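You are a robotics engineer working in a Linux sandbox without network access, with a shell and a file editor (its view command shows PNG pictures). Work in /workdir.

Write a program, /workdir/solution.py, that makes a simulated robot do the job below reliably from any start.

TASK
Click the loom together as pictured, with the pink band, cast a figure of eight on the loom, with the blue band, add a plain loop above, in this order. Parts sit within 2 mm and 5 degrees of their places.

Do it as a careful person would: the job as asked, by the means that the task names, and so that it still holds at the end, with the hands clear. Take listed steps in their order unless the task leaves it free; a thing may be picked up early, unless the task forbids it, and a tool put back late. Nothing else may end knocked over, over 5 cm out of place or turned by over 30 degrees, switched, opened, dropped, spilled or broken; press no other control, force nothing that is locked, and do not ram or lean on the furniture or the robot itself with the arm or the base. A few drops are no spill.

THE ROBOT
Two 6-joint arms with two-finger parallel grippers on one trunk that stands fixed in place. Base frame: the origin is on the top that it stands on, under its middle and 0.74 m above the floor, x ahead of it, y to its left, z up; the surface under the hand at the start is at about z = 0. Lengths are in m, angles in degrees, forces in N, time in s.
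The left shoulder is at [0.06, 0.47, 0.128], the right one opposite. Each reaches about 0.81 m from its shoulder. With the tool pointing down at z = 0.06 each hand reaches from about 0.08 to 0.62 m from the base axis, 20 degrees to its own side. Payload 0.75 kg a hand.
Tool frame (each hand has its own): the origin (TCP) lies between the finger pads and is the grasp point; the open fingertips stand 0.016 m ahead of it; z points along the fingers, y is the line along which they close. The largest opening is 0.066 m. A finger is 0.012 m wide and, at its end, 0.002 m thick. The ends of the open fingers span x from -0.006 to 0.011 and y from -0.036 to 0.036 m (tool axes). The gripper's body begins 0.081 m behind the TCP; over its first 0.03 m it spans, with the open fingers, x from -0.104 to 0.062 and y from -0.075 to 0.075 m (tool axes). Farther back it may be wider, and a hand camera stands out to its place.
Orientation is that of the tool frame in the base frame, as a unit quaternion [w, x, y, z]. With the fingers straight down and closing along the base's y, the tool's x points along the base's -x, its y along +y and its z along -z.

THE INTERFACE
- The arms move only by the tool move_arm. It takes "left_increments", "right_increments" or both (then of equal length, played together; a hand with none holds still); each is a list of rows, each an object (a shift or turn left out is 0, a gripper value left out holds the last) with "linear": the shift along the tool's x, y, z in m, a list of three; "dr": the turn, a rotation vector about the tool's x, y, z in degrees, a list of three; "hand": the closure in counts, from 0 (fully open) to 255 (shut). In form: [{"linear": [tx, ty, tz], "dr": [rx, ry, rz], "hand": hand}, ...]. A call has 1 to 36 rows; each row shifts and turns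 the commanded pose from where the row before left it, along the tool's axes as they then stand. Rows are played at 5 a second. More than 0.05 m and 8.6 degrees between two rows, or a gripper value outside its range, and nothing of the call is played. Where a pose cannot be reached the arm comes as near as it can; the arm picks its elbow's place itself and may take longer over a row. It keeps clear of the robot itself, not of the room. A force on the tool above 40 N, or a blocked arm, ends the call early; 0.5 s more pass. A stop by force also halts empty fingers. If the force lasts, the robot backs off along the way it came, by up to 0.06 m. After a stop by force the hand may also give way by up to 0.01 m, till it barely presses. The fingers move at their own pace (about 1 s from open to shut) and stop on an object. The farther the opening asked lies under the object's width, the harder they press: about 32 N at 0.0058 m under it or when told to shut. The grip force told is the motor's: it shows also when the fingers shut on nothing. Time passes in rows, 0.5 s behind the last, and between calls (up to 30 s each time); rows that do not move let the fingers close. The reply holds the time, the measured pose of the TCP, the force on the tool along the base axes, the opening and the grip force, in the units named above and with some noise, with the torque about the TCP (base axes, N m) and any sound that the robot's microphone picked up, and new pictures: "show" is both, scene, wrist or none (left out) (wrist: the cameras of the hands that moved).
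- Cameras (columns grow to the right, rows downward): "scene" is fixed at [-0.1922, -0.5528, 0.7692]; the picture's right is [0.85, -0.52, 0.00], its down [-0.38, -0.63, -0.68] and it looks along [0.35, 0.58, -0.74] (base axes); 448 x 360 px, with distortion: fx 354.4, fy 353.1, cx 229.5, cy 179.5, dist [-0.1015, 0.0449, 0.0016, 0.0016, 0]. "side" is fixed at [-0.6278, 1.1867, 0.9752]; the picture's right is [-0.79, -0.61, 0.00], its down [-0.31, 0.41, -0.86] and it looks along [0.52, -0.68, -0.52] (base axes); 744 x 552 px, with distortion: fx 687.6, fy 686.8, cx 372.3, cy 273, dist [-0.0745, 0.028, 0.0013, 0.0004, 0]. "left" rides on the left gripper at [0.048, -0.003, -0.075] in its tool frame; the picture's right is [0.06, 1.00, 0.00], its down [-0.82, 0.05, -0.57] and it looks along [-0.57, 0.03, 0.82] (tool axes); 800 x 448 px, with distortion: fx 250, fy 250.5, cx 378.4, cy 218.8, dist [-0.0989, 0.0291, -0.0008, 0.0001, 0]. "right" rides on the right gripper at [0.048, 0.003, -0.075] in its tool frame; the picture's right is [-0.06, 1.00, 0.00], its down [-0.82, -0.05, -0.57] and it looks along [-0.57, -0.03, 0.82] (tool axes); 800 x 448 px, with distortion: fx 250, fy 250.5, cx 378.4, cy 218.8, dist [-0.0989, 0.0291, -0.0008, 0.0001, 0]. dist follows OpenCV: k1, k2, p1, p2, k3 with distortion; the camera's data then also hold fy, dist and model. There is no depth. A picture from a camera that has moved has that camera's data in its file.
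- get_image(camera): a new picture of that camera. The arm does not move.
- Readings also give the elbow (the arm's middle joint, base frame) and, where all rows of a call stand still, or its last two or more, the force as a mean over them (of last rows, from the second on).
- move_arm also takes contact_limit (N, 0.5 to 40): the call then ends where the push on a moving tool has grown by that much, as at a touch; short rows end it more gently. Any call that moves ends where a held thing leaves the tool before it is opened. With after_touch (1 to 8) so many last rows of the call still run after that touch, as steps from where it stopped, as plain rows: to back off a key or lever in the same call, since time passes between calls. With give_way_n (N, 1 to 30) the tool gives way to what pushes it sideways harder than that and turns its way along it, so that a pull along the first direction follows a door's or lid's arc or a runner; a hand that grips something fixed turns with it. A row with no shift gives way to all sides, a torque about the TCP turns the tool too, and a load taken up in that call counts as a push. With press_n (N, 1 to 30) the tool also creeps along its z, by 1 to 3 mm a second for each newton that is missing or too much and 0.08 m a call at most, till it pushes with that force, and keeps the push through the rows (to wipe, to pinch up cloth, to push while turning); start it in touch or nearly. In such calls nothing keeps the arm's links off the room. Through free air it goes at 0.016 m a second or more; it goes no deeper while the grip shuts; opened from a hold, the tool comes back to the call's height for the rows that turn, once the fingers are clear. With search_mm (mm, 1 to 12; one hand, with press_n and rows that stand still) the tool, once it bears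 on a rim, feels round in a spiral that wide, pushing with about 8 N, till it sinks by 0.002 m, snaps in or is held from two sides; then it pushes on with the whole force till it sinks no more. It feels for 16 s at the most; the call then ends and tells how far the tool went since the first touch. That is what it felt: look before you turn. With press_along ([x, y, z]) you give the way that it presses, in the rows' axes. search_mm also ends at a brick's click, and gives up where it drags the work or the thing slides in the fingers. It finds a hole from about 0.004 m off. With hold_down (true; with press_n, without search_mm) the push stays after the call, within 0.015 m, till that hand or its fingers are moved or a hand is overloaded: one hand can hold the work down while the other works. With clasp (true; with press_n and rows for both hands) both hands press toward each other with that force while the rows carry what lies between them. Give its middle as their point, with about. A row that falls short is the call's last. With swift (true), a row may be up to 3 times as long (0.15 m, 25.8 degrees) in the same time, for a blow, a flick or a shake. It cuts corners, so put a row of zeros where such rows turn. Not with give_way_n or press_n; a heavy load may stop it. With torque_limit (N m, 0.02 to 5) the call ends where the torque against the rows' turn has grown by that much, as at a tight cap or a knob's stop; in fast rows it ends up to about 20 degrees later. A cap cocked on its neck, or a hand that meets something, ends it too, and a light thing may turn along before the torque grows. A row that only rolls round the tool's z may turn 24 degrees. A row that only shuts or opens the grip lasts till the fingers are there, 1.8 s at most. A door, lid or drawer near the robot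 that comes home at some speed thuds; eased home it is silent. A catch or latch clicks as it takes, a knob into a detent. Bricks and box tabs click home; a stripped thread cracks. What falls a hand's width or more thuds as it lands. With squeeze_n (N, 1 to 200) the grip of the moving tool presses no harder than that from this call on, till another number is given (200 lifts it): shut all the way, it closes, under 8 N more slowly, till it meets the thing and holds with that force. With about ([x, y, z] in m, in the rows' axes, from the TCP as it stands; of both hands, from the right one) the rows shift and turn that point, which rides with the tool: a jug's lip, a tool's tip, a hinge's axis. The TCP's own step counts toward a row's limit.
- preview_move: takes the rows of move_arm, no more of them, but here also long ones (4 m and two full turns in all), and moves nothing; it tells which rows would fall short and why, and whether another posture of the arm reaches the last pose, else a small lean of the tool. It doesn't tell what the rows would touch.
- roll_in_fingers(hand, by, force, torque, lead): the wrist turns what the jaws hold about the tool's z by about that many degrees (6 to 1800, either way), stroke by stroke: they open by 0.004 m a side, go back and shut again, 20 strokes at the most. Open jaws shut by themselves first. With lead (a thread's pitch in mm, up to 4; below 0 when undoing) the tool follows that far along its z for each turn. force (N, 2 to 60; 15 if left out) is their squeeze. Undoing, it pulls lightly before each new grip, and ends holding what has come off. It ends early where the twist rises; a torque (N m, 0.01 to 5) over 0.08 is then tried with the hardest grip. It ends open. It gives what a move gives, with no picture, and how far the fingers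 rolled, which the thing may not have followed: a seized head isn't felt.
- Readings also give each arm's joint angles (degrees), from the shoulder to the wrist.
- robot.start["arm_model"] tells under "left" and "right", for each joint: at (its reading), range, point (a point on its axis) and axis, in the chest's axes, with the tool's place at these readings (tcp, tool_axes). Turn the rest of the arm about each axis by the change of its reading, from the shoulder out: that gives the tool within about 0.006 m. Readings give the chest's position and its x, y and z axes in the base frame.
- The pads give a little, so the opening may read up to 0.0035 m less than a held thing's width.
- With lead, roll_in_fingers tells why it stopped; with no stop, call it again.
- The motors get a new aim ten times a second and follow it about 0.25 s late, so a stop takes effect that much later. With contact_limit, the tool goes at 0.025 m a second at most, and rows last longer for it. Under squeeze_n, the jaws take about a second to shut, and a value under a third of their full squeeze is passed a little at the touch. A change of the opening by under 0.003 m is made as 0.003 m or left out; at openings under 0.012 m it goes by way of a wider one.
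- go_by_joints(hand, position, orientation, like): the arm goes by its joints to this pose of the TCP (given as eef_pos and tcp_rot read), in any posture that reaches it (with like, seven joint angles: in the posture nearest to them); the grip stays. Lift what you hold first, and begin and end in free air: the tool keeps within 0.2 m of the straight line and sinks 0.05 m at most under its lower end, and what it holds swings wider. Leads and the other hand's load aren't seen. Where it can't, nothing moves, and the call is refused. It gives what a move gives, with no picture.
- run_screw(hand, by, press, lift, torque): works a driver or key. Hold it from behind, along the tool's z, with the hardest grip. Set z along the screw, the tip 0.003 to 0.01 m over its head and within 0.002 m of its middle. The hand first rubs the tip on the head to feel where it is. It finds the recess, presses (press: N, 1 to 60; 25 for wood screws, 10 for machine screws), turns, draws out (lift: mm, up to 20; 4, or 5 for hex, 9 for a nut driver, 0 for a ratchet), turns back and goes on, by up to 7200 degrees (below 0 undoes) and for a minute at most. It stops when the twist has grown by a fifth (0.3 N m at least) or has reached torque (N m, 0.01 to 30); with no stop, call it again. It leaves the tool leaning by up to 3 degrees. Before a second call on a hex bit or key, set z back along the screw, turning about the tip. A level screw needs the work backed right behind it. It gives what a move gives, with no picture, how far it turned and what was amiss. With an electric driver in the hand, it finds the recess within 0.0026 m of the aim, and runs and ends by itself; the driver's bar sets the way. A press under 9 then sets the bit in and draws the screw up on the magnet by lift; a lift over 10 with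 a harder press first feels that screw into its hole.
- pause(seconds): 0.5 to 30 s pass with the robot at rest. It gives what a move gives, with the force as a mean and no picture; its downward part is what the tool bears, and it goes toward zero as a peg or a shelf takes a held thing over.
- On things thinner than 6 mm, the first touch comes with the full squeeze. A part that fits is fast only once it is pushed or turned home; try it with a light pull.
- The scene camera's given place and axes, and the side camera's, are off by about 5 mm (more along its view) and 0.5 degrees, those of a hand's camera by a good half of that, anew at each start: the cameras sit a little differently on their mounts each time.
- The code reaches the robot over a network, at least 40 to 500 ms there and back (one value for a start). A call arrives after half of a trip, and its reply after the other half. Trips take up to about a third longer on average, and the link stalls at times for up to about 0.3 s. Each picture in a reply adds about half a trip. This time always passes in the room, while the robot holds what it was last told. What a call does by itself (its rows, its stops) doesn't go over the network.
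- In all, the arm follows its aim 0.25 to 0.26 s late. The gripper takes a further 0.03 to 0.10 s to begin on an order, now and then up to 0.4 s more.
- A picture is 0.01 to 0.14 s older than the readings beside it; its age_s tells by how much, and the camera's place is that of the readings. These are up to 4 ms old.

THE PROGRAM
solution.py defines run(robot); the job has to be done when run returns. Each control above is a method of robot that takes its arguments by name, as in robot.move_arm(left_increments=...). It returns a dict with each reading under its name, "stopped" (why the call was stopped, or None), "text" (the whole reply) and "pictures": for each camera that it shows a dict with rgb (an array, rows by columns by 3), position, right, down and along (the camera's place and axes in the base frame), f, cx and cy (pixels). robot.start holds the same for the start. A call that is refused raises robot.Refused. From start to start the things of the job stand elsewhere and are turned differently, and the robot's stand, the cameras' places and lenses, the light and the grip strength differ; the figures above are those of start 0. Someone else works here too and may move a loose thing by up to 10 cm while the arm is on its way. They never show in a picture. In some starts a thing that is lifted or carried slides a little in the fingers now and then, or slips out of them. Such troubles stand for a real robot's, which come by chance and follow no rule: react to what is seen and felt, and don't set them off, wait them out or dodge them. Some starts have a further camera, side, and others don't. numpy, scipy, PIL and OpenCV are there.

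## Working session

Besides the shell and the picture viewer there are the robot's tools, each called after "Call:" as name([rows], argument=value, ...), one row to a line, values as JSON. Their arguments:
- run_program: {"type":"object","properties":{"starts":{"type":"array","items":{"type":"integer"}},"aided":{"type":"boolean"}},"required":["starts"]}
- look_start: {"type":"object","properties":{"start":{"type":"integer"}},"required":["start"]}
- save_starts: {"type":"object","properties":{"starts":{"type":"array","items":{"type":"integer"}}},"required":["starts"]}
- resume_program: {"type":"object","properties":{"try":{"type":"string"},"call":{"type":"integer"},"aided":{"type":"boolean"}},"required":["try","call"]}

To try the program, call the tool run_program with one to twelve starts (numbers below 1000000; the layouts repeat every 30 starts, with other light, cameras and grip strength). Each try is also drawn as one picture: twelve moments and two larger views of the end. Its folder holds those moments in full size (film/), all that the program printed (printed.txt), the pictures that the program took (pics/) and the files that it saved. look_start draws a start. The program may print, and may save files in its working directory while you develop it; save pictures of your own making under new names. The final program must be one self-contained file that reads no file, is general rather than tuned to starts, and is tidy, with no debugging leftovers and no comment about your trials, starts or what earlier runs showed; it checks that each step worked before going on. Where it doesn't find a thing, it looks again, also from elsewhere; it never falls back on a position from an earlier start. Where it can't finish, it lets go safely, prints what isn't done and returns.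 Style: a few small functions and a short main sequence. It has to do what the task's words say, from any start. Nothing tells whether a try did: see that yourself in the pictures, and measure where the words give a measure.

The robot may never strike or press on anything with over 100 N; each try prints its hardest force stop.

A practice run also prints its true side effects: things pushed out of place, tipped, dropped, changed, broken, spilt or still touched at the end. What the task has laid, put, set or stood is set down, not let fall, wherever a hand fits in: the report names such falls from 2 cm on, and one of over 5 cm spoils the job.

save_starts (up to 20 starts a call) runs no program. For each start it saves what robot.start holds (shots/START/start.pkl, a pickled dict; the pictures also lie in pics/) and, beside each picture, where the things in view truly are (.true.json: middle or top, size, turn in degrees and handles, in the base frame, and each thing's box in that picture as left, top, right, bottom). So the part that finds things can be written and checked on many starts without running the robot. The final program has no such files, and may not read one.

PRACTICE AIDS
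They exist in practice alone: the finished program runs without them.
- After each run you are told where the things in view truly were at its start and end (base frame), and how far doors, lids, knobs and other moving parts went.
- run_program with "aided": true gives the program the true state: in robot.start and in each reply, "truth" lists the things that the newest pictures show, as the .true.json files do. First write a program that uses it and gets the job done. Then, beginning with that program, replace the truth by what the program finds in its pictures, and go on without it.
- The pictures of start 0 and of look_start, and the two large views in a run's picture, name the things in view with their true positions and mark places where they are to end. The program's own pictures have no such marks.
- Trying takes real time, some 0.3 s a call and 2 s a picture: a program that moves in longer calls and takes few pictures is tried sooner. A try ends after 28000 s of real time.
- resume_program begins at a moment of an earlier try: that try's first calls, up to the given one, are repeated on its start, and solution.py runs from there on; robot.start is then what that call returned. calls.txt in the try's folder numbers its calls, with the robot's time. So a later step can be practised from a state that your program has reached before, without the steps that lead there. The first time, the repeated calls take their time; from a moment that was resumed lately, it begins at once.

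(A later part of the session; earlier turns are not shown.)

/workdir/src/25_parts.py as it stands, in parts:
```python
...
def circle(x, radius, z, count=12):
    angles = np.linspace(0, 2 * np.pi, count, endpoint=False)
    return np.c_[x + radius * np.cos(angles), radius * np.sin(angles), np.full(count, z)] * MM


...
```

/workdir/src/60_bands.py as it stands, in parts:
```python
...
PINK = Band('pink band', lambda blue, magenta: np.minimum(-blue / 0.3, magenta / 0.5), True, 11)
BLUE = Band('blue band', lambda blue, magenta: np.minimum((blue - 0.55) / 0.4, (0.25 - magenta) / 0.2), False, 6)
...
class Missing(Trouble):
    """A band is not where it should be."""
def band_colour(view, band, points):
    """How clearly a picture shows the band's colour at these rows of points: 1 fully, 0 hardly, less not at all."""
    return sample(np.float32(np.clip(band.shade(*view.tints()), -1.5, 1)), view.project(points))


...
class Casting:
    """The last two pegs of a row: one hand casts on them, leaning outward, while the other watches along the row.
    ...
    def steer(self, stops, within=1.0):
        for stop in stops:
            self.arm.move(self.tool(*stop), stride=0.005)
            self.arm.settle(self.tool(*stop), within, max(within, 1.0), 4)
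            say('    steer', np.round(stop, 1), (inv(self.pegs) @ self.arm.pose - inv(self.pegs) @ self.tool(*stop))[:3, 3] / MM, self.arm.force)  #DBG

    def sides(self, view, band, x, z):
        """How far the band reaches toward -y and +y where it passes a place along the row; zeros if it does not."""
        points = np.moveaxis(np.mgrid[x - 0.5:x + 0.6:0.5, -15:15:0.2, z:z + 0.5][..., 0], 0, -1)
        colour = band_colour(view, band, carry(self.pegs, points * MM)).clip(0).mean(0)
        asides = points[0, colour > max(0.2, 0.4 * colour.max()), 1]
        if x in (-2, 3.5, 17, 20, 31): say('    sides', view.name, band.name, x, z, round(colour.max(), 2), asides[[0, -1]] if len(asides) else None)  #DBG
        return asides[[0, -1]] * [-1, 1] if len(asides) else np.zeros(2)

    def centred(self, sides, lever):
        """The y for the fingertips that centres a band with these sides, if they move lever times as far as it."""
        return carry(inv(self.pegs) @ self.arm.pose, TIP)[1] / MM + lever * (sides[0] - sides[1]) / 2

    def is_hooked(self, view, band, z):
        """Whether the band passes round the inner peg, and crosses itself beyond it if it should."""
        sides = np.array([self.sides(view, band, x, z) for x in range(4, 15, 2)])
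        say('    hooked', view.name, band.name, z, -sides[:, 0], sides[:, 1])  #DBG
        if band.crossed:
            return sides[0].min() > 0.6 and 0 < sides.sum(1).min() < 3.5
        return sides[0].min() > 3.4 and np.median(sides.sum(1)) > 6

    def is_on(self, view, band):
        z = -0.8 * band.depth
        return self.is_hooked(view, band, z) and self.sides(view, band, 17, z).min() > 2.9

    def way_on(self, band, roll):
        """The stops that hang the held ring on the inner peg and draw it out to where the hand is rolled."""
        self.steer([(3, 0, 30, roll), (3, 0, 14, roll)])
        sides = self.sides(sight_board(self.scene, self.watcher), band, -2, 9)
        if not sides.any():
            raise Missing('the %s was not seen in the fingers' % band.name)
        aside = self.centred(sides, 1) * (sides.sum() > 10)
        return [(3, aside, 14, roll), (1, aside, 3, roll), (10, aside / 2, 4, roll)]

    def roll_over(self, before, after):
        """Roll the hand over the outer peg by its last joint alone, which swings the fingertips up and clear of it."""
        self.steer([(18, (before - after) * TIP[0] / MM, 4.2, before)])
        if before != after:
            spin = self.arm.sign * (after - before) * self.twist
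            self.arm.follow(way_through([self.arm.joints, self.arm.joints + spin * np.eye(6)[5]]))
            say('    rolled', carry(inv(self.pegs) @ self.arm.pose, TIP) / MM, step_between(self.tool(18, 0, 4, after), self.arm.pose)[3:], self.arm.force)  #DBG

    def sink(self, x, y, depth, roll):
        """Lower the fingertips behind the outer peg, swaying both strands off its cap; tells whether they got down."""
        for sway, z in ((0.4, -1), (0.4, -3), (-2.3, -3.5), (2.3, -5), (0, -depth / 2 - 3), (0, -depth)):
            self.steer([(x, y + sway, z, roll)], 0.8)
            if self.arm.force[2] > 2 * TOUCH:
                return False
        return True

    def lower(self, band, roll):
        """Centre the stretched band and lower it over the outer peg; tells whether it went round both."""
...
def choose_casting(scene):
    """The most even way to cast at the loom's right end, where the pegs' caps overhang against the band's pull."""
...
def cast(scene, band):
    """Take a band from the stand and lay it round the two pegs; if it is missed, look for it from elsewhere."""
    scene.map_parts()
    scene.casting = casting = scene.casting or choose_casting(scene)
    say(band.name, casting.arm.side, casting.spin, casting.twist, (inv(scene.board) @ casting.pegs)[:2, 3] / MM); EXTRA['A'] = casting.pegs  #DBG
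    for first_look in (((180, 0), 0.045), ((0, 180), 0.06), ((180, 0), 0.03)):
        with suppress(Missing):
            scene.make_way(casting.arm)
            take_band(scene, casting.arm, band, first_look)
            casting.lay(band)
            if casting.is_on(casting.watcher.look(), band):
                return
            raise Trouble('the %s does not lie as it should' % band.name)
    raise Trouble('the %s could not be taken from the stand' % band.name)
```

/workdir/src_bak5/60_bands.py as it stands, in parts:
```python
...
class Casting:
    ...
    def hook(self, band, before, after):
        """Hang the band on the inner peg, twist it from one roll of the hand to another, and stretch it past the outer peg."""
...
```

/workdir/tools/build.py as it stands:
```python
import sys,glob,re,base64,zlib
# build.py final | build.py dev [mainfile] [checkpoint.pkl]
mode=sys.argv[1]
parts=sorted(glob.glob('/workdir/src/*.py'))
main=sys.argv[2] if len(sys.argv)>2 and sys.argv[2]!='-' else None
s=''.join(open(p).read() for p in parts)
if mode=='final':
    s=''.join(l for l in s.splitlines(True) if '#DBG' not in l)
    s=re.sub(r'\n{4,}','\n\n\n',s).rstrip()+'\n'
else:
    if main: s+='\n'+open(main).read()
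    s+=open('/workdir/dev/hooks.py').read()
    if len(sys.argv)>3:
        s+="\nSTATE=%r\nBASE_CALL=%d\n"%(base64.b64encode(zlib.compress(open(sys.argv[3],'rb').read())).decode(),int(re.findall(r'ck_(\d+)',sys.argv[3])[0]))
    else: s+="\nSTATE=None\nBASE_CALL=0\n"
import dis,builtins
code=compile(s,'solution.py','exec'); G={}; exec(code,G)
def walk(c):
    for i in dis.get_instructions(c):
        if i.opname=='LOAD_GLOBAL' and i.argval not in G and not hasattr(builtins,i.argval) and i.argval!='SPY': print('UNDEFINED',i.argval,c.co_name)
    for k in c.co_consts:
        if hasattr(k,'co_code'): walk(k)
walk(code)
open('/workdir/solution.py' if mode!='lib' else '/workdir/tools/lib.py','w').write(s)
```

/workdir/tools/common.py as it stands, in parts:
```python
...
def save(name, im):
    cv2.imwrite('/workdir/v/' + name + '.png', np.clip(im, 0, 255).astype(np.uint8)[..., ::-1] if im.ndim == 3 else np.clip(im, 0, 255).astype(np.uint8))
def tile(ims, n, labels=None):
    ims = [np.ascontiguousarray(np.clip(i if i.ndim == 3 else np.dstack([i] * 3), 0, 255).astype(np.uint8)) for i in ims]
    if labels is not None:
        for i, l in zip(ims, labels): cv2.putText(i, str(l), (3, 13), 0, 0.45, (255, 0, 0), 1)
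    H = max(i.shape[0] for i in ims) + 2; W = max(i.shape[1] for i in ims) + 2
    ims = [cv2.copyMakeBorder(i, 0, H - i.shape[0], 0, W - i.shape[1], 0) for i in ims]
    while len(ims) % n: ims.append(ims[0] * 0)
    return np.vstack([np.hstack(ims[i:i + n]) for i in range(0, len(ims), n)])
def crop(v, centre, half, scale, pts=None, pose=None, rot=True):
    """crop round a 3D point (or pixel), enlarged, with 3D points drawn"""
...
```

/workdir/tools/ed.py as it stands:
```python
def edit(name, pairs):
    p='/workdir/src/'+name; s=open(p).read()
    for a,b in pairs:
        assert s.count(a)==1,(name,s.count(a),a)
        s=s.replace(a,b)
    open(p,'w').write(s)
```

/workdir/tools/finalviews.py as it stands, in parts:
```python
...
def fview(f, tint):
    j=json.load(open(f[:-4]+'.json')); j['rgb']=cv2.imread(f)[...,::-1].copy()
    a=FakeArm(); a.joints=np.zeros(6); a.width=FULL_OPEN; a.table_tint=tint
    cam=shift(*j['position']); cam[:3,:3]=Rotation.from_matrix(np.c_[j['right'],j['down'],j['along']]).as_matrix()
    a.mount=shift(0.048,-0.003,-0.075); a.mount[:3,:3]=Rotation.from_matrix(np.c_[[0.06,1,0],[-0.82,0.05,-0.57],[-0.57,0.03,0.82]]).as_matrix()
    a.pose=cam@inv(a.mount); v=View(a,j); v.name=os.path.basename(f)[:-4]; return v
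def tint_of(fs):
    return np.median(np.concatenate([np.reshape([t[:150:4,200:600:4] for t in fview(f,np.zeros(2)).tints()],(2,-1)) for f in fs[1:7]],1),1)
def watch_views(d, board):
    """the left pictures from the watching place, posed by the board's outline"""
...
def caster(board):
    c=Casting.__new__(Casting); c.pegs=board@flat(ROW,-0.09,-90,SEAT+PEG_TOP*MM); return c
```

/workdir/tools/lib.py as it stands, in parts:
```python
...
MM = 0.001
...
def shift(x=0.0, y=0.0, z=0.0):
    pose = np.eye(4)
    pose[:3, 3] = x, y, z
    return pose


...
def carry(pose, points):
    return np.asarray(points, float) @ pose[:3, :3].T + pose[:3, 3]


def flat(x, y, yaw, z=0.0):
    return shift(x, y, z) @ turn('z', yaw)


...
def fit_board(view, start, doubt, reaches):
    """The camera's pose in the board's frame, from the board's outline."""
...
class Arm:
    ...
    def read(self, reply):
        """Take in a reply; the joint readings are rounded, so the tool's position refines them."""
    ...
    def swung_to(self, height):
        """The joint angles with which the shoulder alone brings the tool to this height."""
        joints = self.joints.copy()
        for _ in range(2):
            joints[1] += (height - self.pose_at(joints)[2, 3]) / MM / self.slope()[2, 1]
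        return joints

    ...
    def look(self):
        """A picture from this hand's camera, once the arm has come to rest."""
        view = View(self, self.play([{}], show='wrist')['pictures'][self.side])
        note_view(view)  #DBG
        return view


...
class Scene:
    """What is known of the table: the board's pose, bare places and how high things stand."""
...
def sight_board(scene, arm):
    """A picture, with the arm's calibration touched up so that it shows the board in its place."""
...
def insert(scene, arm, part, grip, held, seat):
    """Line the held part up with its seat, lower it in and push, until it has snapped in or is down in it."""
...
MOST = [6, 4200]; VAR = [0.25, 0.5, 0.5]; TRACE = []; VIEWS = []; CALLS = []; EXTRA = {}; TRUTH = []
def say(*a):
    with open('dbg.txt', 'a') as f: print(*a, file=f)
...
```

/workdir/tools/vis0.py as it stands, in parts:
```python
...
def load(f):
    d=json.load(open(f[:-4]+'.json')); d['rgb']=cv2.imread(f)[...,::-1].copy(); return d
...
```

View /workdir/v/a.png

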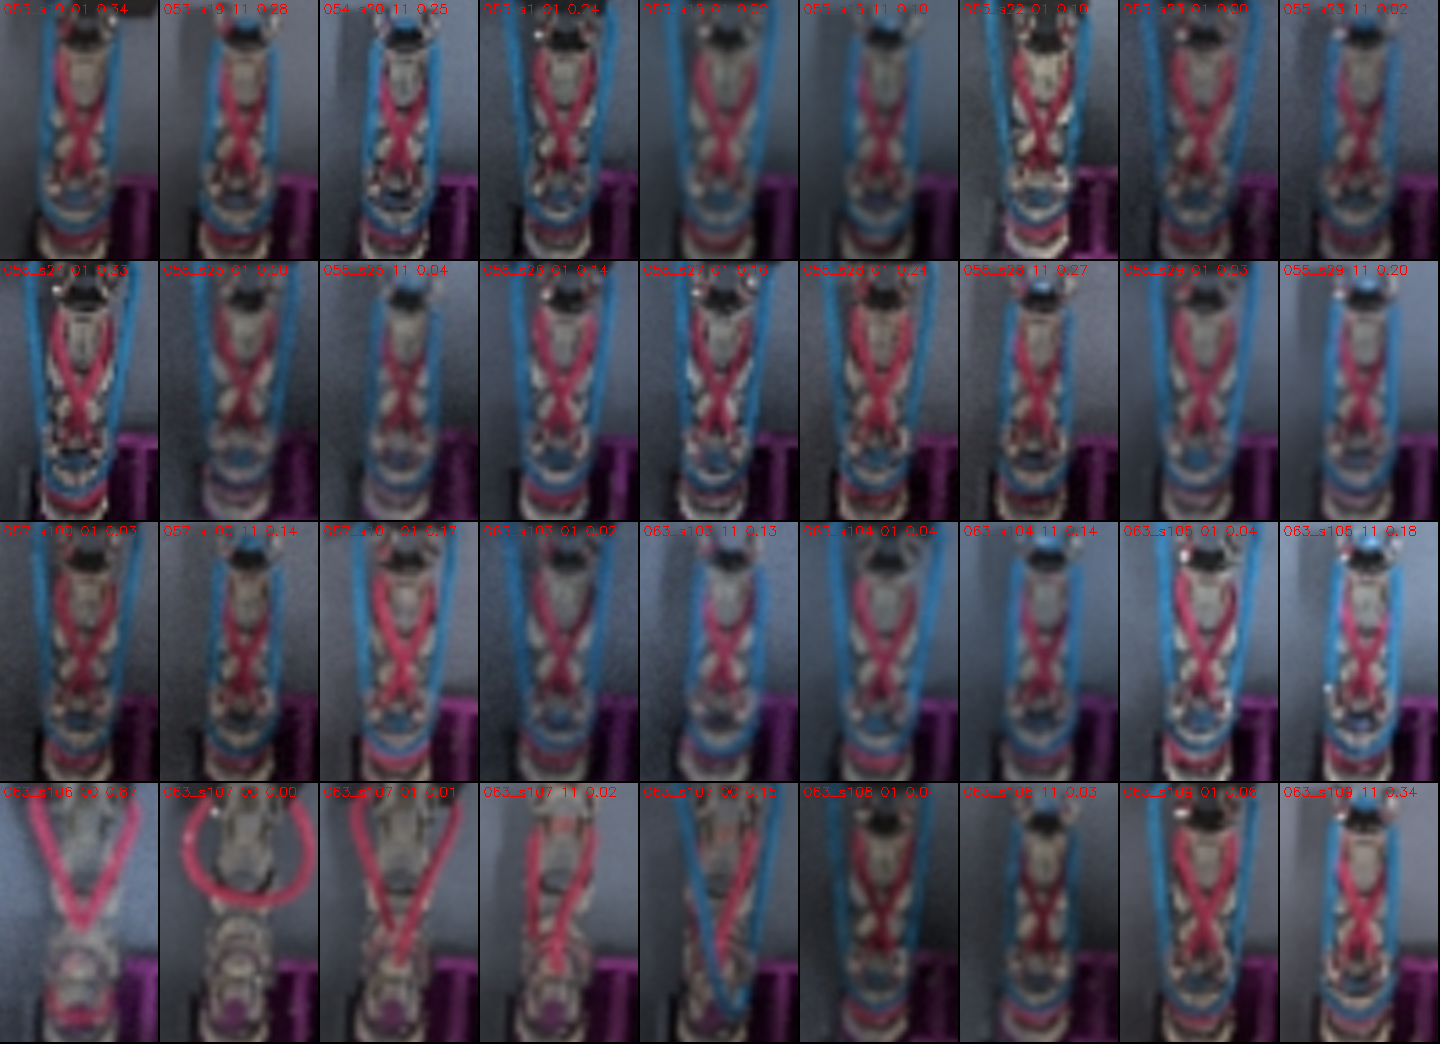

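```bash
cd /workdir && python - <<'EOF'
import glob,re,json,os,numpy as np
for d in sorted(glob.glob('runs/05[13457]_*')+glob.glob('runs/063_*')):
    try: t=open(d+'/dbg.txt').read()
    except: continue
    print(d[5:].replace('_start','/'),len(re.findall('pink band -2 9',t)),len(re.findall('blue band -2 9',t)),end='; ')
print()
num=lambda f:int(os.path.basename(f).split('_')[0])
for d in sorted(glob.glob('runs/064_*')):
    fs=sorted(glob.glob(d+'/pics/*_left.json'),key=num); P=np.array([json.load(open(f))['position'] for f in fs])
    near=[num(f) for f,p in zip(fs,P) if np.linalg.norm(p-P[-1])<0.006]
    print(d[5:],near[0],np.diff(near))
EOF
```

```text
051/20 0 0; 051/22 0 0; 051/23 0 0; 051/24 0 0; 051/26 0 0; 051/27 0 0; 051/28 0 0; 053/19 1 1; 054/20 1 1; 055/1 1 1; 055/15 1 1; 055/22 1 1; 055/23 1 1; 055/24 1 1; 055/25 1 1; 055/26 1 1; 055/27 1 1; 055/28 1 1; 055/29 1 1; 057/100 1 1; 057/101 1 1; 063/102 2 1; 063/103 1 1; 063/104 1 1; 063/105 1 1; 063/106 8 0; 063/107 2 2; 063/108 1 1; 063/109 1 1; 
064_start110 1481 [10 20  3  3  2 41 10 14  3  2]
064_start111 1038 [11  9 14 11 14  5 13  3  4  2 32 10 17  4  2]
064_start112 836 [16 19 10 13  3  4  4  3  2]
064_start113 1092 [ 7 15  3  2 36  8 18  3  2]
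064_start114 1317 [17  3  2 35 10 17  3  2]
064_start115 1690 [ 8 14  9 19  5 17  4  3  2 34  8 12  3  2]
064_start116 889 [19  3  3  2 48 10  7 13 12 13  4  2]
064_start117 1591 [ 8 13  3  2 32  8 15  3  2]
064_start118 903 [11 18]
064_start119 1184 [ 8 12  6 17  3  3  3 33  9 14  3  2]
```

```bash
cd /workdir && cat > /tmp/m2.py <<'EOF'
import sys; sys.path.insert(0,'/workdir/tools')
from finalviews import *
ims=[];lab=[]
for s,bx,by,a,b in ((111,.285,.07,1038,1120),(115,.235,.02,1690,1765),(119,.235,.02,1184,1230),(116,.285,.07,960,1030)):
    B=flat(bx,by,0); c=caster(B)
    for v in watch_views('runs/064_start%d'%s,B):
        if a<=int(v.name.split('_')[0])<=b:
            ims.append(crop(v,carry(c.pegs,[0.010,0,-0.002]),(26,44),3,rot=False)); lab.append('%d %s'%(s,v.name[:-5]))
save('a',tile(ims,9,lab))
EOF
python /tmp/m2.py; sed -n '/^pink band/,/^blue band/p' runs/063_start102/dbg.txt | cut -c1-110 | sed -n 6,40p
```

```text
  ck band in hand 961
    steer [ 3  0 30  0] [ 0.89 -0.08  0.77] [-0.5  0.5 -2.7]
    steer [ 3  0 14  0] [-0.18  0.42  0.89] [0.4 0.7 1.2]
  tweak 175 [ 0.19  0.47 -0.4 ]
    sides l42 pink band -2 9 1.0 [-8.2  8.6]
    steer [1.  0.2 3.  0. ] [ 0.06 -0.67 -0.15] [0.6 0.2 1.5]
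    steer [10.   0.1  4.   0. ] [-0.77 -0.64  0.53] [ 2.7  2.7 -2. ]
    steer [18.  -2.5  4.2  0. ] [-0.62 -0.05 -0.03] [-0.5  0.3 -0.7]
    rolled [15.49  3.49  6.29] [ 0.21  0.35 -0.2 ] [-0.1  0.7 -0.2]
    steer [27.   0.   3.5  1. ] [-0.59 -0.75 -0.18] [ 3.3  1.8 -2.8]
    sides l43 pink band 20 2 1.0 [-7.   8.6]
    sides l43 pink band 3.5 -3 0.0 None
    steer [27  0  4  1] [-0.38  0.56  1.  ] [-0.8 -1.  -2.6]
    steer [18.   2.5  4.2  1. ] [ 0.38  0.92 -0.15] [-2.4 -2.9 -0.2]
    rolled [18.98 -1.49  3.6 ] [0.03 0.07 0.18] [-0.8 -1.4 -0.3]
    steer [10.   0.1  4.   0. ] [-0.64  0.99  1.06] [-2.4 -3.   0.4]
    steer [1.  0.2 3.  0. ] [ 0.78  0.21 -0.89] [-1.7 -3.3  1.3]
    steer [ 3.   0.2 14.   0. ] [-0.16  0.23  0.33] [ 0.4  0.3 -2. ]
    steer [ 3  0 30  1] [ 0.44 -0.28  0.01] [-0.2 -1.  -0.7]
    steer [ 3  0 14  1] [ 0.84 -0.41  0.12] [ 1.   0.5 -0.3]
  tweak 170 [-0.02  0.05 -0.11]
    sides l44 pink band -2 9 1.0 [-6.6  9.4]
    steer [ 1.  -1.8  3.   1. ] [-0.21 -1.07 -0.01] [ 0.8 -0.3  1. ]
    steer [10.  -0.9  4.   1. ] [-0.65 -0.57 -0.95] [ 2.4  2.8 -1.4]
    steer [18.   2.5  4.2  1. ] [-0.16  0.25  0.45] [-0.2  0.4 -0.7]
    rolled [19.15 -2.13  3.81] [-0.48  0.22 -0.13] [ 1.2  2.1 -1.7]
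    steer [27.   0.   3.5  0. ] [-0.83 -0.81 -0.06] [ 3.5  4.1 -1.1]
    sides l45 pink band 20 2 1.0 [-6.2  4.8]
    sides l45 pink band 3.5 -3 1.0 [-3.6  3. ]
    sides l45 pink band 20 2 1.0 [-6.2  4.8]
    steer [27.   0.5  2.5  0. ] [ 0.44  0.04 -0.27] [ 0.4  1.2 -0.4]
    steer [27.   0.5 -1.   0. ] [-0.07  0.01  0.36] [0.1 1.6 1.8]
    steer [27.   0.5 -3.   0. ] [ 0.05  0.18 -0.17] [-0.8  0.6  0. ]
    steer [27.  -2.2 -3.5  0. ] [ 0.26 -0.07 -0.58] [ 2.6  1.7 -0.6]
    steer [27.   2.4 -5.   0. ] [ 0.12 -0.56 -0.15] [-4.4 -0.9  1.1]
```

View /workdir/v/a.png

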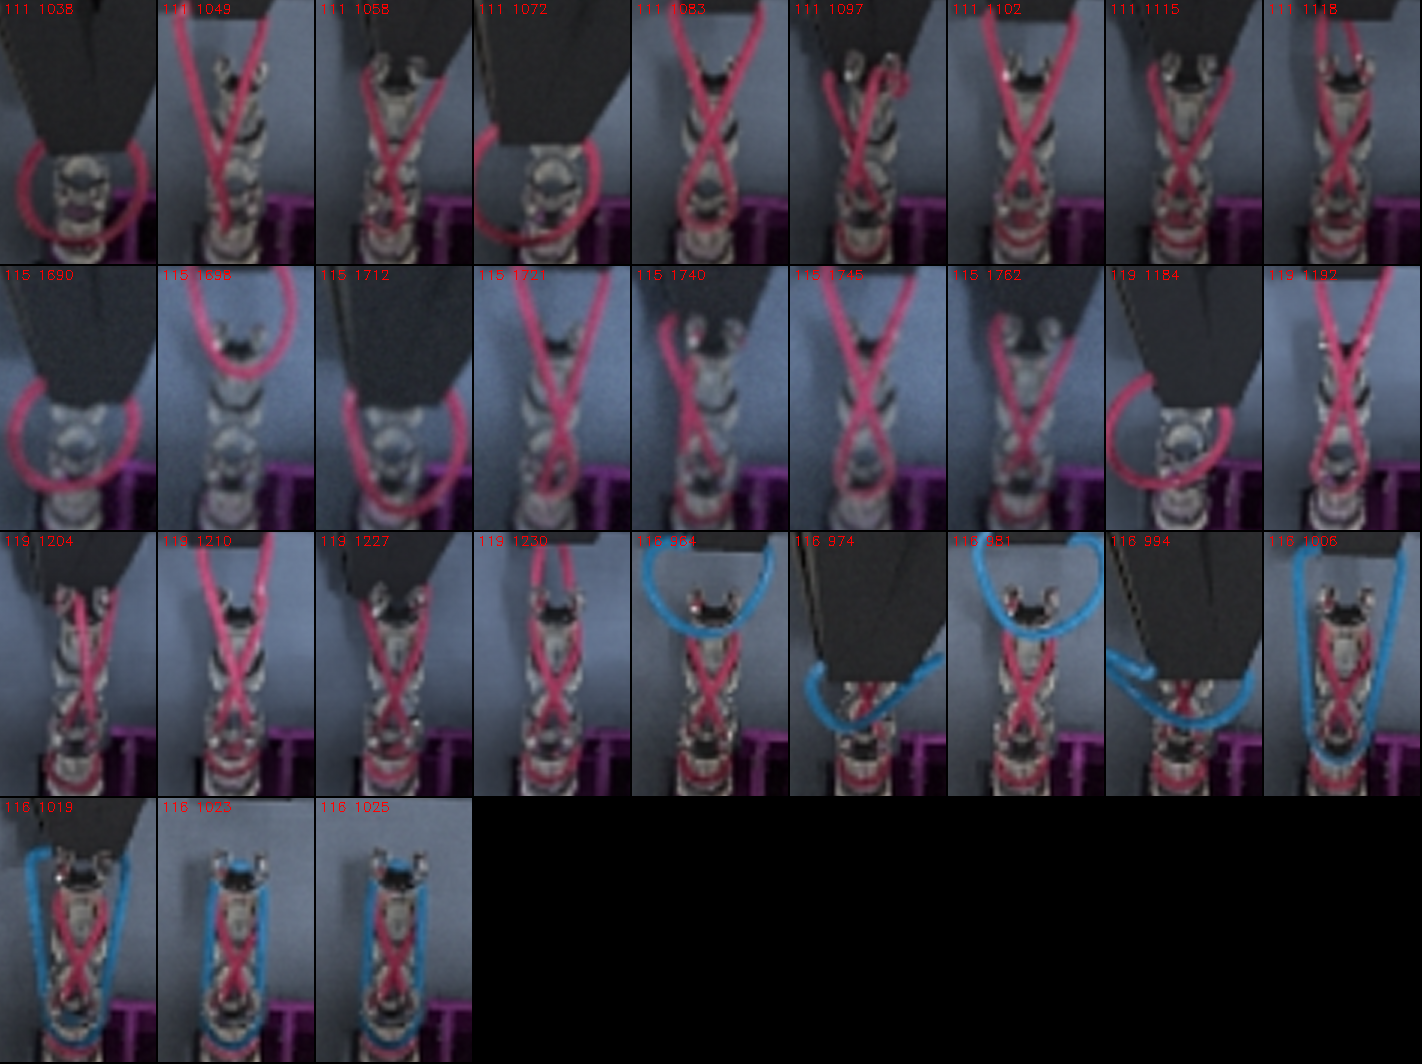

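```bash
cd /workdir && diff src_bak9/60_bands.py src/60_bands.py; grep -h "^pink band" runs/05[357]_*/dbg.txt runs/063_*/dbg.txt | sort | uniq -c; grep -h rolled runs/063_start10[2-57-9]/dbg.txt | cut -c1-90; echo; for d in runs/055_* runs/057_*; do sed -n '/^pink band/,/^blue band/p' $d/dbg.txt | grep steer | sed -n 3,11p | awk '{gsub(/[\[\]]/," "); printf "%s,%s,%s:%.0f,%.0f  ", $2,$4,$5,$8,sqrt($9^2+$10^2+$11^2)} END{print ""}'; done
```

```text
121,123c121,123
<     def way_on(self, band, before, after):
<         """The stops that hang the held ring on the inner peg, roll the hand and stretch it past the outer peg."""
<         self.steer([(3, 0, 30, before), (3, 0, 14, before)])
---
>     def way_on(self, band, roll):
>         """The stops that hang the held ring on the inner peg and draw it out to where the hand is rolled."""
>         self.steer([(3, 0, 30, roll), (3, 0, 14, roll)])
128,130c128,136
<         rolls = np.linspace(before, after, 4 if band.crossed else 1)
<         return ([(3, aside, 14, before), (1, aside, 3, before), (10, aside / 2, 3, before)]
<                 + [(18, 0, 4, roll) for roll in rolls] + [(27, 0, 3.5, after)])
---
>         return [(3, aside, 14, roll), (1, aside, 3, roll), (10, aside / 2, 4, roll)]
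> 
>     def roll_over(self, before, after):
>         """Roll the hand over the outer peg by its last joint alone, which swings the fingertips up and clear of it."""
>         self.steer([(18, (before - after) * TIP[0] / MM, 4.2, before)])
>         if before != after:
>             spin = self.arm.sign * (after - before) * self.twist
>             self.arm.follow(way_through([self.arm.joints, self.arm.joints + spin * np.eye(6)[5]]))
>             say('    rolled', carry(inv(self.pegs) @ self.arm.pose, TIP) / MM, step_between(self.tool(18, 0, 4, after), self.arm.pose)[3:], self.arm.force)  #DBG
179c185
<             stops = self.way_on(band, before, after)
---
>             stops = self.way_on(band, before)
180a187,188
>             self.roll_over(before, after)
>             self.steer([(27, 0, 3.5, after)], 1.2)
183c191,193
<             self.steer(stops[::-1], 2.0)
---
>             self.steer([(27, 0, 4, after)])
>             self.roll_over(after, before)
>             self.steer(stops[::-1], 1.2)
      7 pink band right 0 -180 [ 16.7 -90. ]
     14 pink band right 15 -180 [ 16.7 -90. ]
    rolled [15.49  3.49  6.29] [ 0.21  0.35 -0.2 ] [-0.1  0.7 -0.2]
    rolled [18.98 -1.49  3.6 ] [0.03 0.07 0.18] [-0.8 -1.4 -0.3]
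    rolled [19.15 -2.13  3.81] [-0.48  0.22 -0.13] [ 1.2  2.1 -1.7]
    rolled [16.89  3.25  5.9 ] [ 0.09  0.33 -0.47] [ 1.1  1.2 -0.3]
    rolled [16.53  2.55  5.61] [ 0.27 -0.29 -0.63] [-0.8  0.7  0.4]
    rolled [16.78  1.79  4.91] [ 0.1  -0.4  -0.27] [-0.3  0.9 -0.5]
    rolled [15.95  2.53  6.77] [ 0.31  0.34 -0.26] [0.4 0.8 0.7]
    rolled [18.36 -2.52  4.55] [-0.16 -0.02 -0.3 ] [0.8 1.1 0.3]
    rolled [18.64 -1.32  3.54] [ 0.11 -0.36  0.32] [ 1.2  1.2 -2.1]
    rolled [17.73  2.58  4.85] [ 0.43  0.2  -0.41] [-0.5  1.1 -0.6]
    rolled [16.43  2.37  6.05] [-0.25  0.67  0.04] [-0.3  0.8 -0.2]

1.,3.,0.:-0,0  10.,3.,0.:1,1  18.,4.,0.:-0,4  18.,4.,0.3:-0,2  18.,4.,0.7:-0,3  18.,4.,1.:-0,2  27.,3.5,1.:-0,4  27.,2.5,1.:-0,2  27.,-1.,1.:-0,3  
1.,3.,0.:1,2  10.,3.,0.:0,2  18.,4.,0.:0,4  18.,4.,0.3:0,2  18.,4.,0.7:0,2  18.,4.,1.:1,2  27.,3.5,1.:1,3  27.,2.5,1.:0,2  27.,-1.,1.:1,2  
1.,3.,0.:-1,2  10.,3.,0.:0,2  18.,4.,0.:1,3  18.,4.,0.3:1,3  18.,4.,0.7:-0,2  18.,4.,1.:0,2  27.,3.5,1.:0,3  27.,2.5,1.:0,2  27.,-1.,1.:-0,2  
1.,3.,0.:-1,1  10.,3.,0.:1,2  18.,4.,0.:1,4  18.,4.,0.3:-0,1  18.,4.,0.7:0,2  18.,4.,1.:-0,3  27.,3.5,1.:1,3  27.,2.5,1.:0,2  27.,-1.,1.:1,3  
1.,3.,0.:0,1  10.,3.,0.:-1,4  18.,4.,0.:0,4  18.,4.,0.3:-0,2  18.,4.,0.7:0,6  18.,4.,1.:1,2  27.,3.5,1.:-0,3  27.,2.5,1.:1,2  27.,-1.,1.:1,1  
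1.,3.,0.:0,1  10.,3.,0.:1,2  18.,4.,0.:0,3  18.,4.,0.3:-0,1  18.,4.,0.7:-0,5  18.,4.,1.:-1,2  27.,3.5,1.:0,4  27.,2.5,1.:-0,3  27.,-1.,1.:1,2  
1.,3.,0.:-1,2  10.,3.,0.:0,2  18.,4.,0.:0,2  18.,4.,0.3:-0,3  18.,4.,0.7:0,4  18.,4.,1.:1,2  27.,3.5,1.:-1,2  27.,2.5,1.:0,4  27.,-1.,1.:-0,3  
1.,3.,0.:0,2  10.,3.,0.:1,4  18.,4.,0.:1,5  18.,4.,0.3:0,4  18.,4.,0.7:1,2  18.,4.,1.:-0,2  27.,3.5,1.:0,5  27.,2.5,1.:-0,1  27.,-1.,1.:0,2  
1.,3.,0.:0,2  10.,3.,0.:0,2  18.,4.,0.:-0,6  18.,4.,0.3:0,5  18.,4.,0.7:1,4  18.,4.,1.:0,2  27.,3.5,1.:-1,2  27.,2.5,1.:-0,5  27.,-1.,1.:-0,2  
1.,3.,0.:-0,1  10.,3.,0.:0,4  18.,4.,0.:-0,5  18.,4.,0.3:-0,3  18.,4.,0.7:0,4  18.,4.,1.:0,2  27.,3.5,1.:-1,5  27.,2.5,1.:0,1  27.,-1.,1.:-1,2  
1.,3.,0.:0,3  10.,3.,0.:-0,4  18.,4.,0.:-0,2  18.,4.,0.3:0,1  18.,4.,0.7:1,3  18.,4.,1.:-1,2  27.,3.5,1.:-1,6  27.,2.5,1.:0,1  27.,-1.,1.:0,2  
1.,3.,0.:-1,2  10.,3.,0.:1,2  18.,4.,0.:1,5  18.,4.,0.3:-1,3  18.,4.,0.7:1,3  18.,4.,1.:1,3  27.,3.5,1.:-1,7  27.,2.5,1.:0,1  27.,-1.,1.:-0,2  
```

```bash
cd /workdir && cat dev/m21.py; ls runs | tail -32 | tr '\n' ' '; ls runs/059*/ runs/058*/ | head -30
```

```text
def run(robot):
    global ROLLX, ROLLZ
    MOST[:] = 12, 9000
    scene = Scene(robot); c = choose_casting(scene); band = PINK
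    for ROLLX, ROLLZ in [(18.5, 4.5), (18.5, 4), (18.5, 4.5), (17, 4.5), (20, 4.5), (18.5, 5.3), (18.5, 3), (18.5, 6)]:
        for before in (0, 1):
            after = 1 - before
            stops = c.way_on(band, before)
            c.steer(stops[1:], 1.2); c.roll_over(before, after); c.steer([(27, 0, 3.5, after)], 1.2)
            ok = c.lower(band, after)
            say('RESULT', ROLLX, ROLLZ, before, ok, VIEWS[-1].name); print(ROLLX, ROLLZ, before, ok, end='; ')
            if ok: c.steer([(27.5, 0, -4, after)])
            c.steer([(27, 0, 4.5, after)]); c.roll_over(after, before); c.steer(stops[::-1], 1.2)
    for z in (2.5, 1.8, 1.0, 0.2):
        stops = [(3, 0, 14, 0), (1, 0, 3, 0), (10, 0, 3, 0)] + [(18, 0, z, r) for r in np.linspace(0, 1, 4)] + [(27, 0, 3.5, 1)]
        c.steer(stops, 1.2); c.watcher.look(); say('LOW', z, VIEWS[-1].name); c.steer(stops[::-1], 1.2)
055_start24 055_start25 055_start26 055_start27 055_start28 055_start29 056_start100 057_start100 057_start101 058_start100 059_start100 060_start100 061_start100 062_start100 063_start102 063_start103 063_start104 063_start105 063_start106 063_start107 063_start108 063_start109 064_start110 064_start111 064_start112 064_start113 064_start114 064_start115 064_start116 064_start117 064_start118 064_start119 runs/058_start100/:
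calls.txt
dbg.txt
film
film.png
log.pkl
pics
printed.txt
solution.py

runs/059_start100/:
calls.txt
dbg.txt
film
film.png
log.pkl
pics
printed.txt
solution.py
```

```bash
cd /workdir && python - <<'EOF'
import glob,re
for d in sorted(glob.glob('runs/04[1-9]_*')+glob.glob('runs/05[02]_*')):
    try: t=open(d+'/dbg.txt').read()
    except: continue
    a,b=len(re.findall('pink band -2 9',t)),len(re.findall('blue band -2 9',t))
    if a or b: print(d[5:].replace('_start','/'),a,b,end='; ')
EOF
echo; cat runs/058_start100/printed.txt | cut -c1-600; cat runs/059_start100/printed.txt | cut -c1-600; grep -E "steer \[18" runs/058_start100/dbg.txt | head -24 | cut -c1-100
cat > /tmp/m2.py <<'EOF'
import sys; sys.path.insert(0,'/workdir/tools')
from finalviews import *
ims=[];lab=[]
B=flat(.285,.07,0); c=caster(B)
fs=sorted(glob.glob('runs/064_start116/pics/*.png'),key=num)
print([os.path.basename(f)[:-4] for f in fs[-26:]])
EOF
python /tmp/m2.py
```

```text
041/8 2 0; 046/0 1 1; 046/11 2 1; 046/17 2 1; 046/21 6 2; 046/3 2 0; 046/5 1 0; 046/8 1 0; 046/9 1 1; 047/10 1 1; 047/12 1 2; 047/14 1 1; 047/15 1 1; 047/18 1 2; 047/2 1 1; 047/4 1 1; 047/7 1 0; 048/2 1 1; 
('out', 5, 4) 0 False; ('out', 5, 4) 1 False; ('out', 6, 4) 0 False; ('out', 6, 4) 1 False; ('out', 7.5, 5) 0 False; ('out', 7.5, 5) 1 False; ('mid', 5.5) 0 False; ('mid', 5.5) 1 False; ('mid', 7) 0 False; ('mid', 7) 1 False; ('out', 5, 4) 0 False; ('out', 5, 4) 1 False; ('out', 6, 4) 0 False; ('out', 6, 4) 1 True; ('out', 7.5, 5) 0 True; ('out', 7.5, 5) 1 True; ('mid', 5.5) 0 False; ('mid', 5.5) 1 False; ('mid', 7) 0 True; ('mid', 7) 1 False; ('mid', 2.5) 0 True; ('mid', 2.5) 1 True; CRASH Missing('the pink band was not seen in the fingers')
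cpu 12 calls 974 t 3267
18.5 4.5 0 True; 18.5 4.5 1 True; 18.5 4 0 True; 18.5 4 1 True; 18.5 4.5 0 True; 18.5 4.5 1 True; 17 4.5 0 True; 17 4.5 1 True; 20 4.5 0 True; 20 4.5 1 False; 18.5 5.3 0 True; 18.5 5.3 1 False; 18.5 3 0 False; 18.5 3 1 False; 18.5 6 0 True; 18.5 6 1 False; CRASH Trouble('the right arm was stopped (stopped in row 6 (right hand): the force on the tool passed its limit at 46 N (the readings are from after the sto
cpu 10 calls 813 t 2955
    steer [18  0  5  0] [-0.86  0.12  1.19] [ 3.2  4.6 -2.1]
    steer [18  0  5  0] [ 0.42 -0.56 -0.74] [-1.2 -1.4 -2.1]
    steer [18  0  5  1] [ 0.46  0.59 -1.03] [ 2.3  4.6 -2.8]
    steer [18  0  5  1] [ 0.21 -1.03 -0.18] [-2.6 -3.   0.8]
    steer [18  0  6  0] [ 0.38 -0.18  0.59] [ 1.5  1.7 -1. ]
    steer [18  0  6  0] [ 1.   -0.19 -1.05] [-2.3 -3.8  0.6]
    steer [18  0  6  1] [ 0.52 -0.65 -0.28] [ 3.1  4.1 -1.4]
    steer [18  0  6  1] [ 0.01 -0.52 -0.29] [-2.4 -3.   1. ]
    steer [18.   0.   7.5  0. ] [-0.58 -0.19  0.01] [ 2.8  3.5 -2. ]
    steer [18.   0.   7.5  0. ] [ 0.46 -0.3   0.01] [-2.6 -3.9  1.4]
    steer [18.   0.   7.5  1. ] [-0.44 -0.44 -0.2 ] [ 2.7  4.2 -1.1]
    steer [18.   0.   7.5  1. ] [0.94 0.15 1.06] [-2.2 -3.2  1. ]
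    steer [18.   0.   5.5  0. ] [-0.81 -0.08 -0.05] [ 2.6  3.8 -1.6]
    steer [18.   0.   5.5  0.3] [ 0.59 -0.48 -0.43] [ 2.7  3.2 -1.1]
    steer [18.   0.   5.5  0.7] [-0.02 -0.34  0.76] [ 1.7  1.7 -0.7]
    steer [18.   0.   5.5  1. ] [-0.65  0.88  1.09] [ 0.1  0.  -2.1]
    steer [18.   0.   5.5  1. ] [-0.09 -0.55  0.55] [-3.3 -3.1  0.7]
    steer [18.   0.   5.5  0.7] [ 0.62 -0.69 -0.58] [-0.7  1.1  1.4]
    steer [18.   0.   5.5  0.3] [-0.83  0.08  0.7 ] [-2.6 -1.5 -1.2]
    steer [18.   0.   5.5  0. ] [-0.32  0.64  0.25] [-1.7 -1.9  1.2]
    steer [18.   0.   5.5  1. ] [-0.57 -0.73 -0.01] [ 2.3  3.3 -0.6]
    steer [18.   0.   5.5  0.7] [ 0.05 -0.88 -0.27] [-1.7 -2.1 -0.5]
    steer [18.   0.   5.5  0.3] [ 0.34 -1.01  0.27] [-2.7 -2.4  1. ]
    steer [18.   0.   5.5  0. ] [-0.45  0.93  0.3 ] [-2.3 -2.1  1. ]
['785_left', '798_left', '817_left', '829_left', '841_left', '850_right', '855_right', '868_right', '878_left', '889_left', '908_left', '911_left', '914_left', '916_left', '925_right', '929_right', '945_right', '952_left', '964_left', '974_left', '981_left', '994_left', '1006_left', '1019_left', '1023_left', '1025_left']
```

```bash
cd /workdir && cat > /tmp/m2.py <<'EOF'
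import sys; sys.path.insert(0,'/workdir/tools')
from finalviews import *
lib.say=lambda *a:None
ims=[];lab=[]
for s,bx,by in ((110,.235,.07),(111,.285,.07),(112,.235,-.03),(113,.235,-.08),(114,.185,-.08),(115,.235,.02),(116,.285,.07),(117,.235,.02),(118,.235,.02),(119,.235,.02)):
    B=flat(bx,by,0); c=caster(B); d='runs/064_start%d'%s
    fs=sorted(glob.glob(d+'/pics/*.png'),key=num); tint=tint_of([f for f in fs if 'left' in f])
    idx=[i for i in range(3,len(fs)) if 'left' in fs[i] and all('right' in f for f in fs[i-3:i])][-(1 if s in (112,118) else 2):]
    for i in idx:
        v=fview(fs[i],tint); p=inv(B)@v.pose
        for sd,r in ((15,(60,35,20,10,5,3)),(2,(8,4,3))): p,_,n=fit_board(v,p,[sd]*3+[sd/3]*3,r)
        v.pose=B@p
        ims.append(crop(v,carry(c.pegs,[0.0,0,0.009]),(36,30),3.2,rot=False,pts=carry(c.pegs,np.array([[3,0,14],[-6.1,0,4.9]])*MM))); lab.append('%d %s'%(s,v.name[:-5]))
save('a',tile(ims,6,lab))
EOF
python /tmp/m2.py
```

```text
(no output)
```

View /workdir/v/a.png

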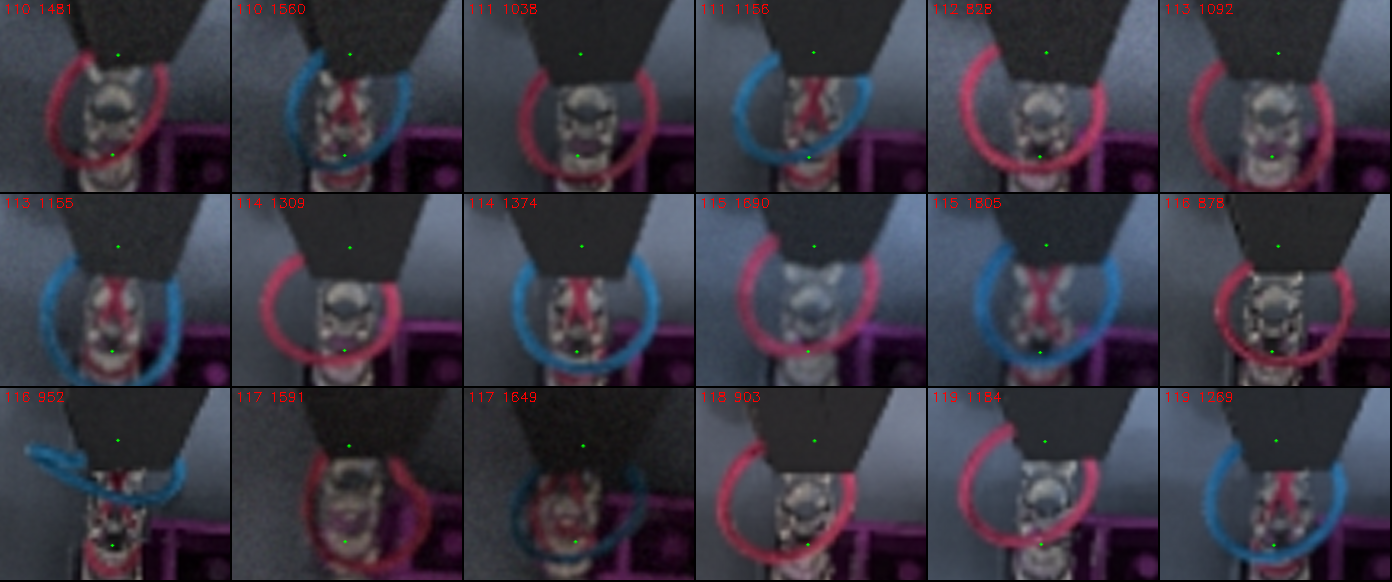

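```bash
cd /workdir && cat > /tmp/e.py <<'EOF'
import sys; sys.path.insert(0,'/workdir/tools')
from ed import edit
s=open('/workdir/src/60_bands.py').read()
a=s.index('    def is_hooked'); b=s.index('    def sink')
s=s[:a]+'''    def is_hooked(self, view, band, z):
        """Whether the band passes round the inner peg, and crosses itself beyond it if it should."""
        widths = np.array([self.sides(view, band, x, z).sum() for x in range(5, 15)])
        arcs = np.array([circle(0, 3.4, height, 24)[8:17] for height in np.arange(0, -16, -0.5)])
        behind = band_colour(view, band, carry(self.pegs, arcs)).clip(0).mean(1).max()
        say('    hooked', view.name, band.name, z, round(float(behind), 2), widths)  #DBG
        if band.crossed:
            return behind > 0.2 and ((widths > 0) & (widths < 3.8)).any()
        return np.sort(widths)[1] > 7.5

    def is_on(self, band):
        """Whether the band lies round both pegs; in doubt, the board is sighted for another look."""
        z = -0.8 * band.depth
        for _ in range(3):
            view = sight_board(self.scene, self.watcher)
            sides = self.sides(view, band, 17, z)
            if self.is_hooked(view, band, z) and sides.min() > 1.8 and sides.sum() > 6:
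                return True
        return False

    def draw_out(self, band, before, after):
        """Hang the held ring on the inner peg, roll the hand and stretch the ring past the outer peg."""
        self.steer([(3, 0, 30, before), (3, 0, 14, before)])
        sides = self.sides(sight_board(self.scene, self.watcher), band, -2, 9)
        if not sides.any():
            raise Missing('the %s was not seen in the fingers' % band.name)
        aside = self.centred(sides, 1) * (sides.sum() > 10)
        rolls = np.linspace(before, after, 4 if band.crossed else 1)
        self.steer([(1, aside, 3, before), (10, aside / 2, 3, before), *((18, 0, 4, roll) for roll in rolls),
                    (27, 0, 3.5, after)], 1.2)

'''+s[b:]
open('/workdir/src/60_bands.py','w').write(s)
edit('60_bands.py',[('''            stops = self.way_on(band, before)
            self.steer(stops[1:], 1.2)
            self.roll_over(before, after)
            self.steer([(27, 0, 3.5, after)], 1.2)
''','''            self.draw_out(band, before, after)
'''),('''            self.steer([(27, 0, 4, after)])
            self.roll_over(after, before)
            self.steer(stops[::-1], 1.2)
''','''            self.steer([(28, 0, 4, after), (24, 0, 30, after)], 2.0)
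'''),('casting.is_on(casting.watcher.look(), band)','casting.is_on(band)')])
EOF
python /tmp/e.py && python tools/build.py lib && cat > tools/t107.py <<'EOF'
from common import *
lib.say=lambda *a:None
D=pickle.load(open('v/hook.pkl','rb')); bad={}
for r,v,name,z,final,A in D:
    c=Casting.__new__(Casting); band=PINK if name=='pink' else BLUE; res=[]
    for dx,dy in ((0,0),(1.3,0),(-1.3,0),(0,1.3),(0,-1.3),(1,1),(-1,-1),(1,-1),(-1,1)):
        c.pegs=A@shift(dx*MM,dy*MM); s=c.sides(v,band,17,z)
        res.append(int(c.is_hooked(v,band,z) and (not final or s.min()>1.8 and s.sum()>6)))
    if not all(res): print(r,v.name,name,final,res)
print(len(D))
EOF
python tools/t107.py; grep -H "ck band in hand" runs/063_start10[2459]/dbg.txt; grep -H "^pink" runs/063_start10[2459]/dbg.txt
```

```text
047_s15 l70 blue True [1, 0, 1, 1, 1, 1, 1, 1, 1]
047_s2 l66 pink True [1, 1, 1, 0, 1, 1, 1, 1, 0]
055_s25 l49 blue True [1, 0, 1, 1, 1, 0, 1, 0, 1]
055_s28 l65 blue True [1, 0, 1, 1, 1, 0, 1, 0, 1]
063_s107 l45 pink False [0, 0, 0, 0, 0, 0, 0, 0, 0]
063_s107 l48 pink False [0, 0, 0, 0, 0, 0, 0, 0, 0]
063_s107 l50 pink True [0, 0, 0, 0, 0, 0, 0, 0, 0]
063_s107 l54 blue False [0, 1, 0, 0, 0, 1, 0, 1, 0]
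063_s108 l43 blue True [1, 0, 1, 1, 1, 1, 1, 1, 1]
120
runs/063_start102/dbg.txt:  ck band in hand 961
runs/063_start102/dbg.txt:  ck band in hand 1058
runs/063_start104/dbg.txt:  ck band in hand 1250
runs/063_start104/dbg.txt:  ck band in hand 1322
runs/063_start105/dbg.txt:  ck band in hand 1159
runs/063_start105/dbg.txt:  ck band in hand 1235
runs/063_start109/dbg.txt:  ck band in hand 1178
runs/063_start109/dbg.txt:  ck band in hand 1245
runs/063_start102/dbg.txt:pink band right 15 -180 [ 16.7 -90. ]
runs/063_start104/dbg.txt:pink band right 0 -180 [ 16.7 -90. ]
runs/063_start105/dbg.txt:pink band right 15 -180 [ 16.7 -90. ]
runs/063_start109/dbg.txt:pink band right 15 -180 [ 16.7 -90. ]
```

```bash
cd /workdir && cat > /tmp/e.py <<'EOF'
import sys; sys.path.insert(0,'/workdir/tools')
from ed import edit
edit('60_bands.py',[('''            sides = self.sides(view, band, 17, z)
''','''            sides = self.sides(view, band, 15.5, z)
'''),('''        for _ in range(3):
            view = sight_board''','''        for _ in range(2):
            view = sight_board'''),('if x in (-2, 3.5, 17, 20, 31)','if x in (-2, 3.5, 15.5, 17, 20, 31)')])
EOF
python /tmp/e.py; python tools/build.py lib; sed -i 's/c.sides(v,band,17,z)/c.sides(v,band,15.5,z)/' tools/t107.py; python tools/t107.py
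cat > dev/m23.py <<'EOF'
def run(robot):
    MOST[:] = 12, 9000
    scene = Scene(robot); c = choose_casting(scene); band = PINK
    for before in (0, 1) * 5:
        after = 1 - before
        c.draw_out(band, before, after)
        ok = c.lower(band, after)
        say('RESULT', before, ok, VIEWS[-1].name); print(before, ok, end='; ')
        c.steer([(28, 0, 4, after), (24, 0, 30, after)], 2.0)
EOF
python tools/build.py dev dev/m23.py runs/063_start102/ck_961.pkl
```

```text
047_s2 l66 pink True [1, 1, 0, 0, 1, 1, 0, 1, 0]
063_s107 l45 pink False [0, 0, 0, 0, 0, 0, 0, 0, 0]
063_s107 l48 pink False [0, 0, 0, 0, 0, 0, 0, 0, 0]
063_s107 l50 pink True [0, 0, 0, 0, 0, 0, 0, 0, 0]
063_s107 l54 blue False [0, 1, 0, 0, 0, 1, 0, 1, 0]
120
```

Call:
resume_program(try="063_start102", call=961, aided=true)

```text
start 102: the program ran to its end; ended at 1525 s after 227 calls; force stops 0; side effects: none; picture: runs/065_start102/film.png
truly, at the start (base frame, m): cross piece middle [0.206, 0.003, 0.005], turned 58.0 degrees; cross piece middle [0.186, -0.379, 0.005], turned -145.0 degrees; cross piece middle [0.416, -0.206, 0.005], turned 84.0 degrees; cross piece middle [0.112, -0.136, 0.005], turned -131.0 degrees; peg bar middle [0.077, 0.181, 0.004], turned -108.0 degrees; peg bar middle [0.384, 0.067, 0.004], turned -18.0 degrees; peg bar middle [0.446, -0.061, 0.004], turned -101.0 degrees; peg bar middle [0.414, 0.281, 0.004], turned -51.0 degrees; loom board middle [0.285, -0.03, 0.009], turned -90.0 degrees; cast-on chart middle [0.549, -0.25, 0.089], turned -90.0 degrees; leaflet middle [0.592, 0.209, 0.133], turned -87.0 degrees
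truly, at the end (base frame, m): cross piece middle [0.285, 0.06, 0.019], turned 91.0 degrees; cross piece middle [0.285, -0.06, 0.019], turned -90.0 degrees; cross piece middle [0.285, -0.12, 0.019], turned 89.0 degrees; cross piece middle [0.285, 0.0, 0.019], turned -90.0 degrees; peg bar middle [0.268, -0.09, 0.026], turned -90.0 degrees; peg bar middle [0.268, 0.03, 0.026], turned -90.0 degrees; peg bar middle [0.302, -0.09, 0.026], turned -90.0 degrees; peg bar middle [0.302, 0.03, 0.026], turned -90.0 degrees; pink band middle [0.302, -0.123, 0.049]; loom board middle [0.285, -0.03, 0.009], turned -90.0 degrees; cast-on chart middle [0.549, -0.25, 0.089], turned -90.0 degrees; leaflet middle [0.592, 0.209, 0.133], turned -87.0 degrees
0 True; 1 True; 0 True; 1 False; 0 False; 1 False; CRASH Missing('the pink band was not seen in the fingers')
cpu 3 calls 227 t 1525
```

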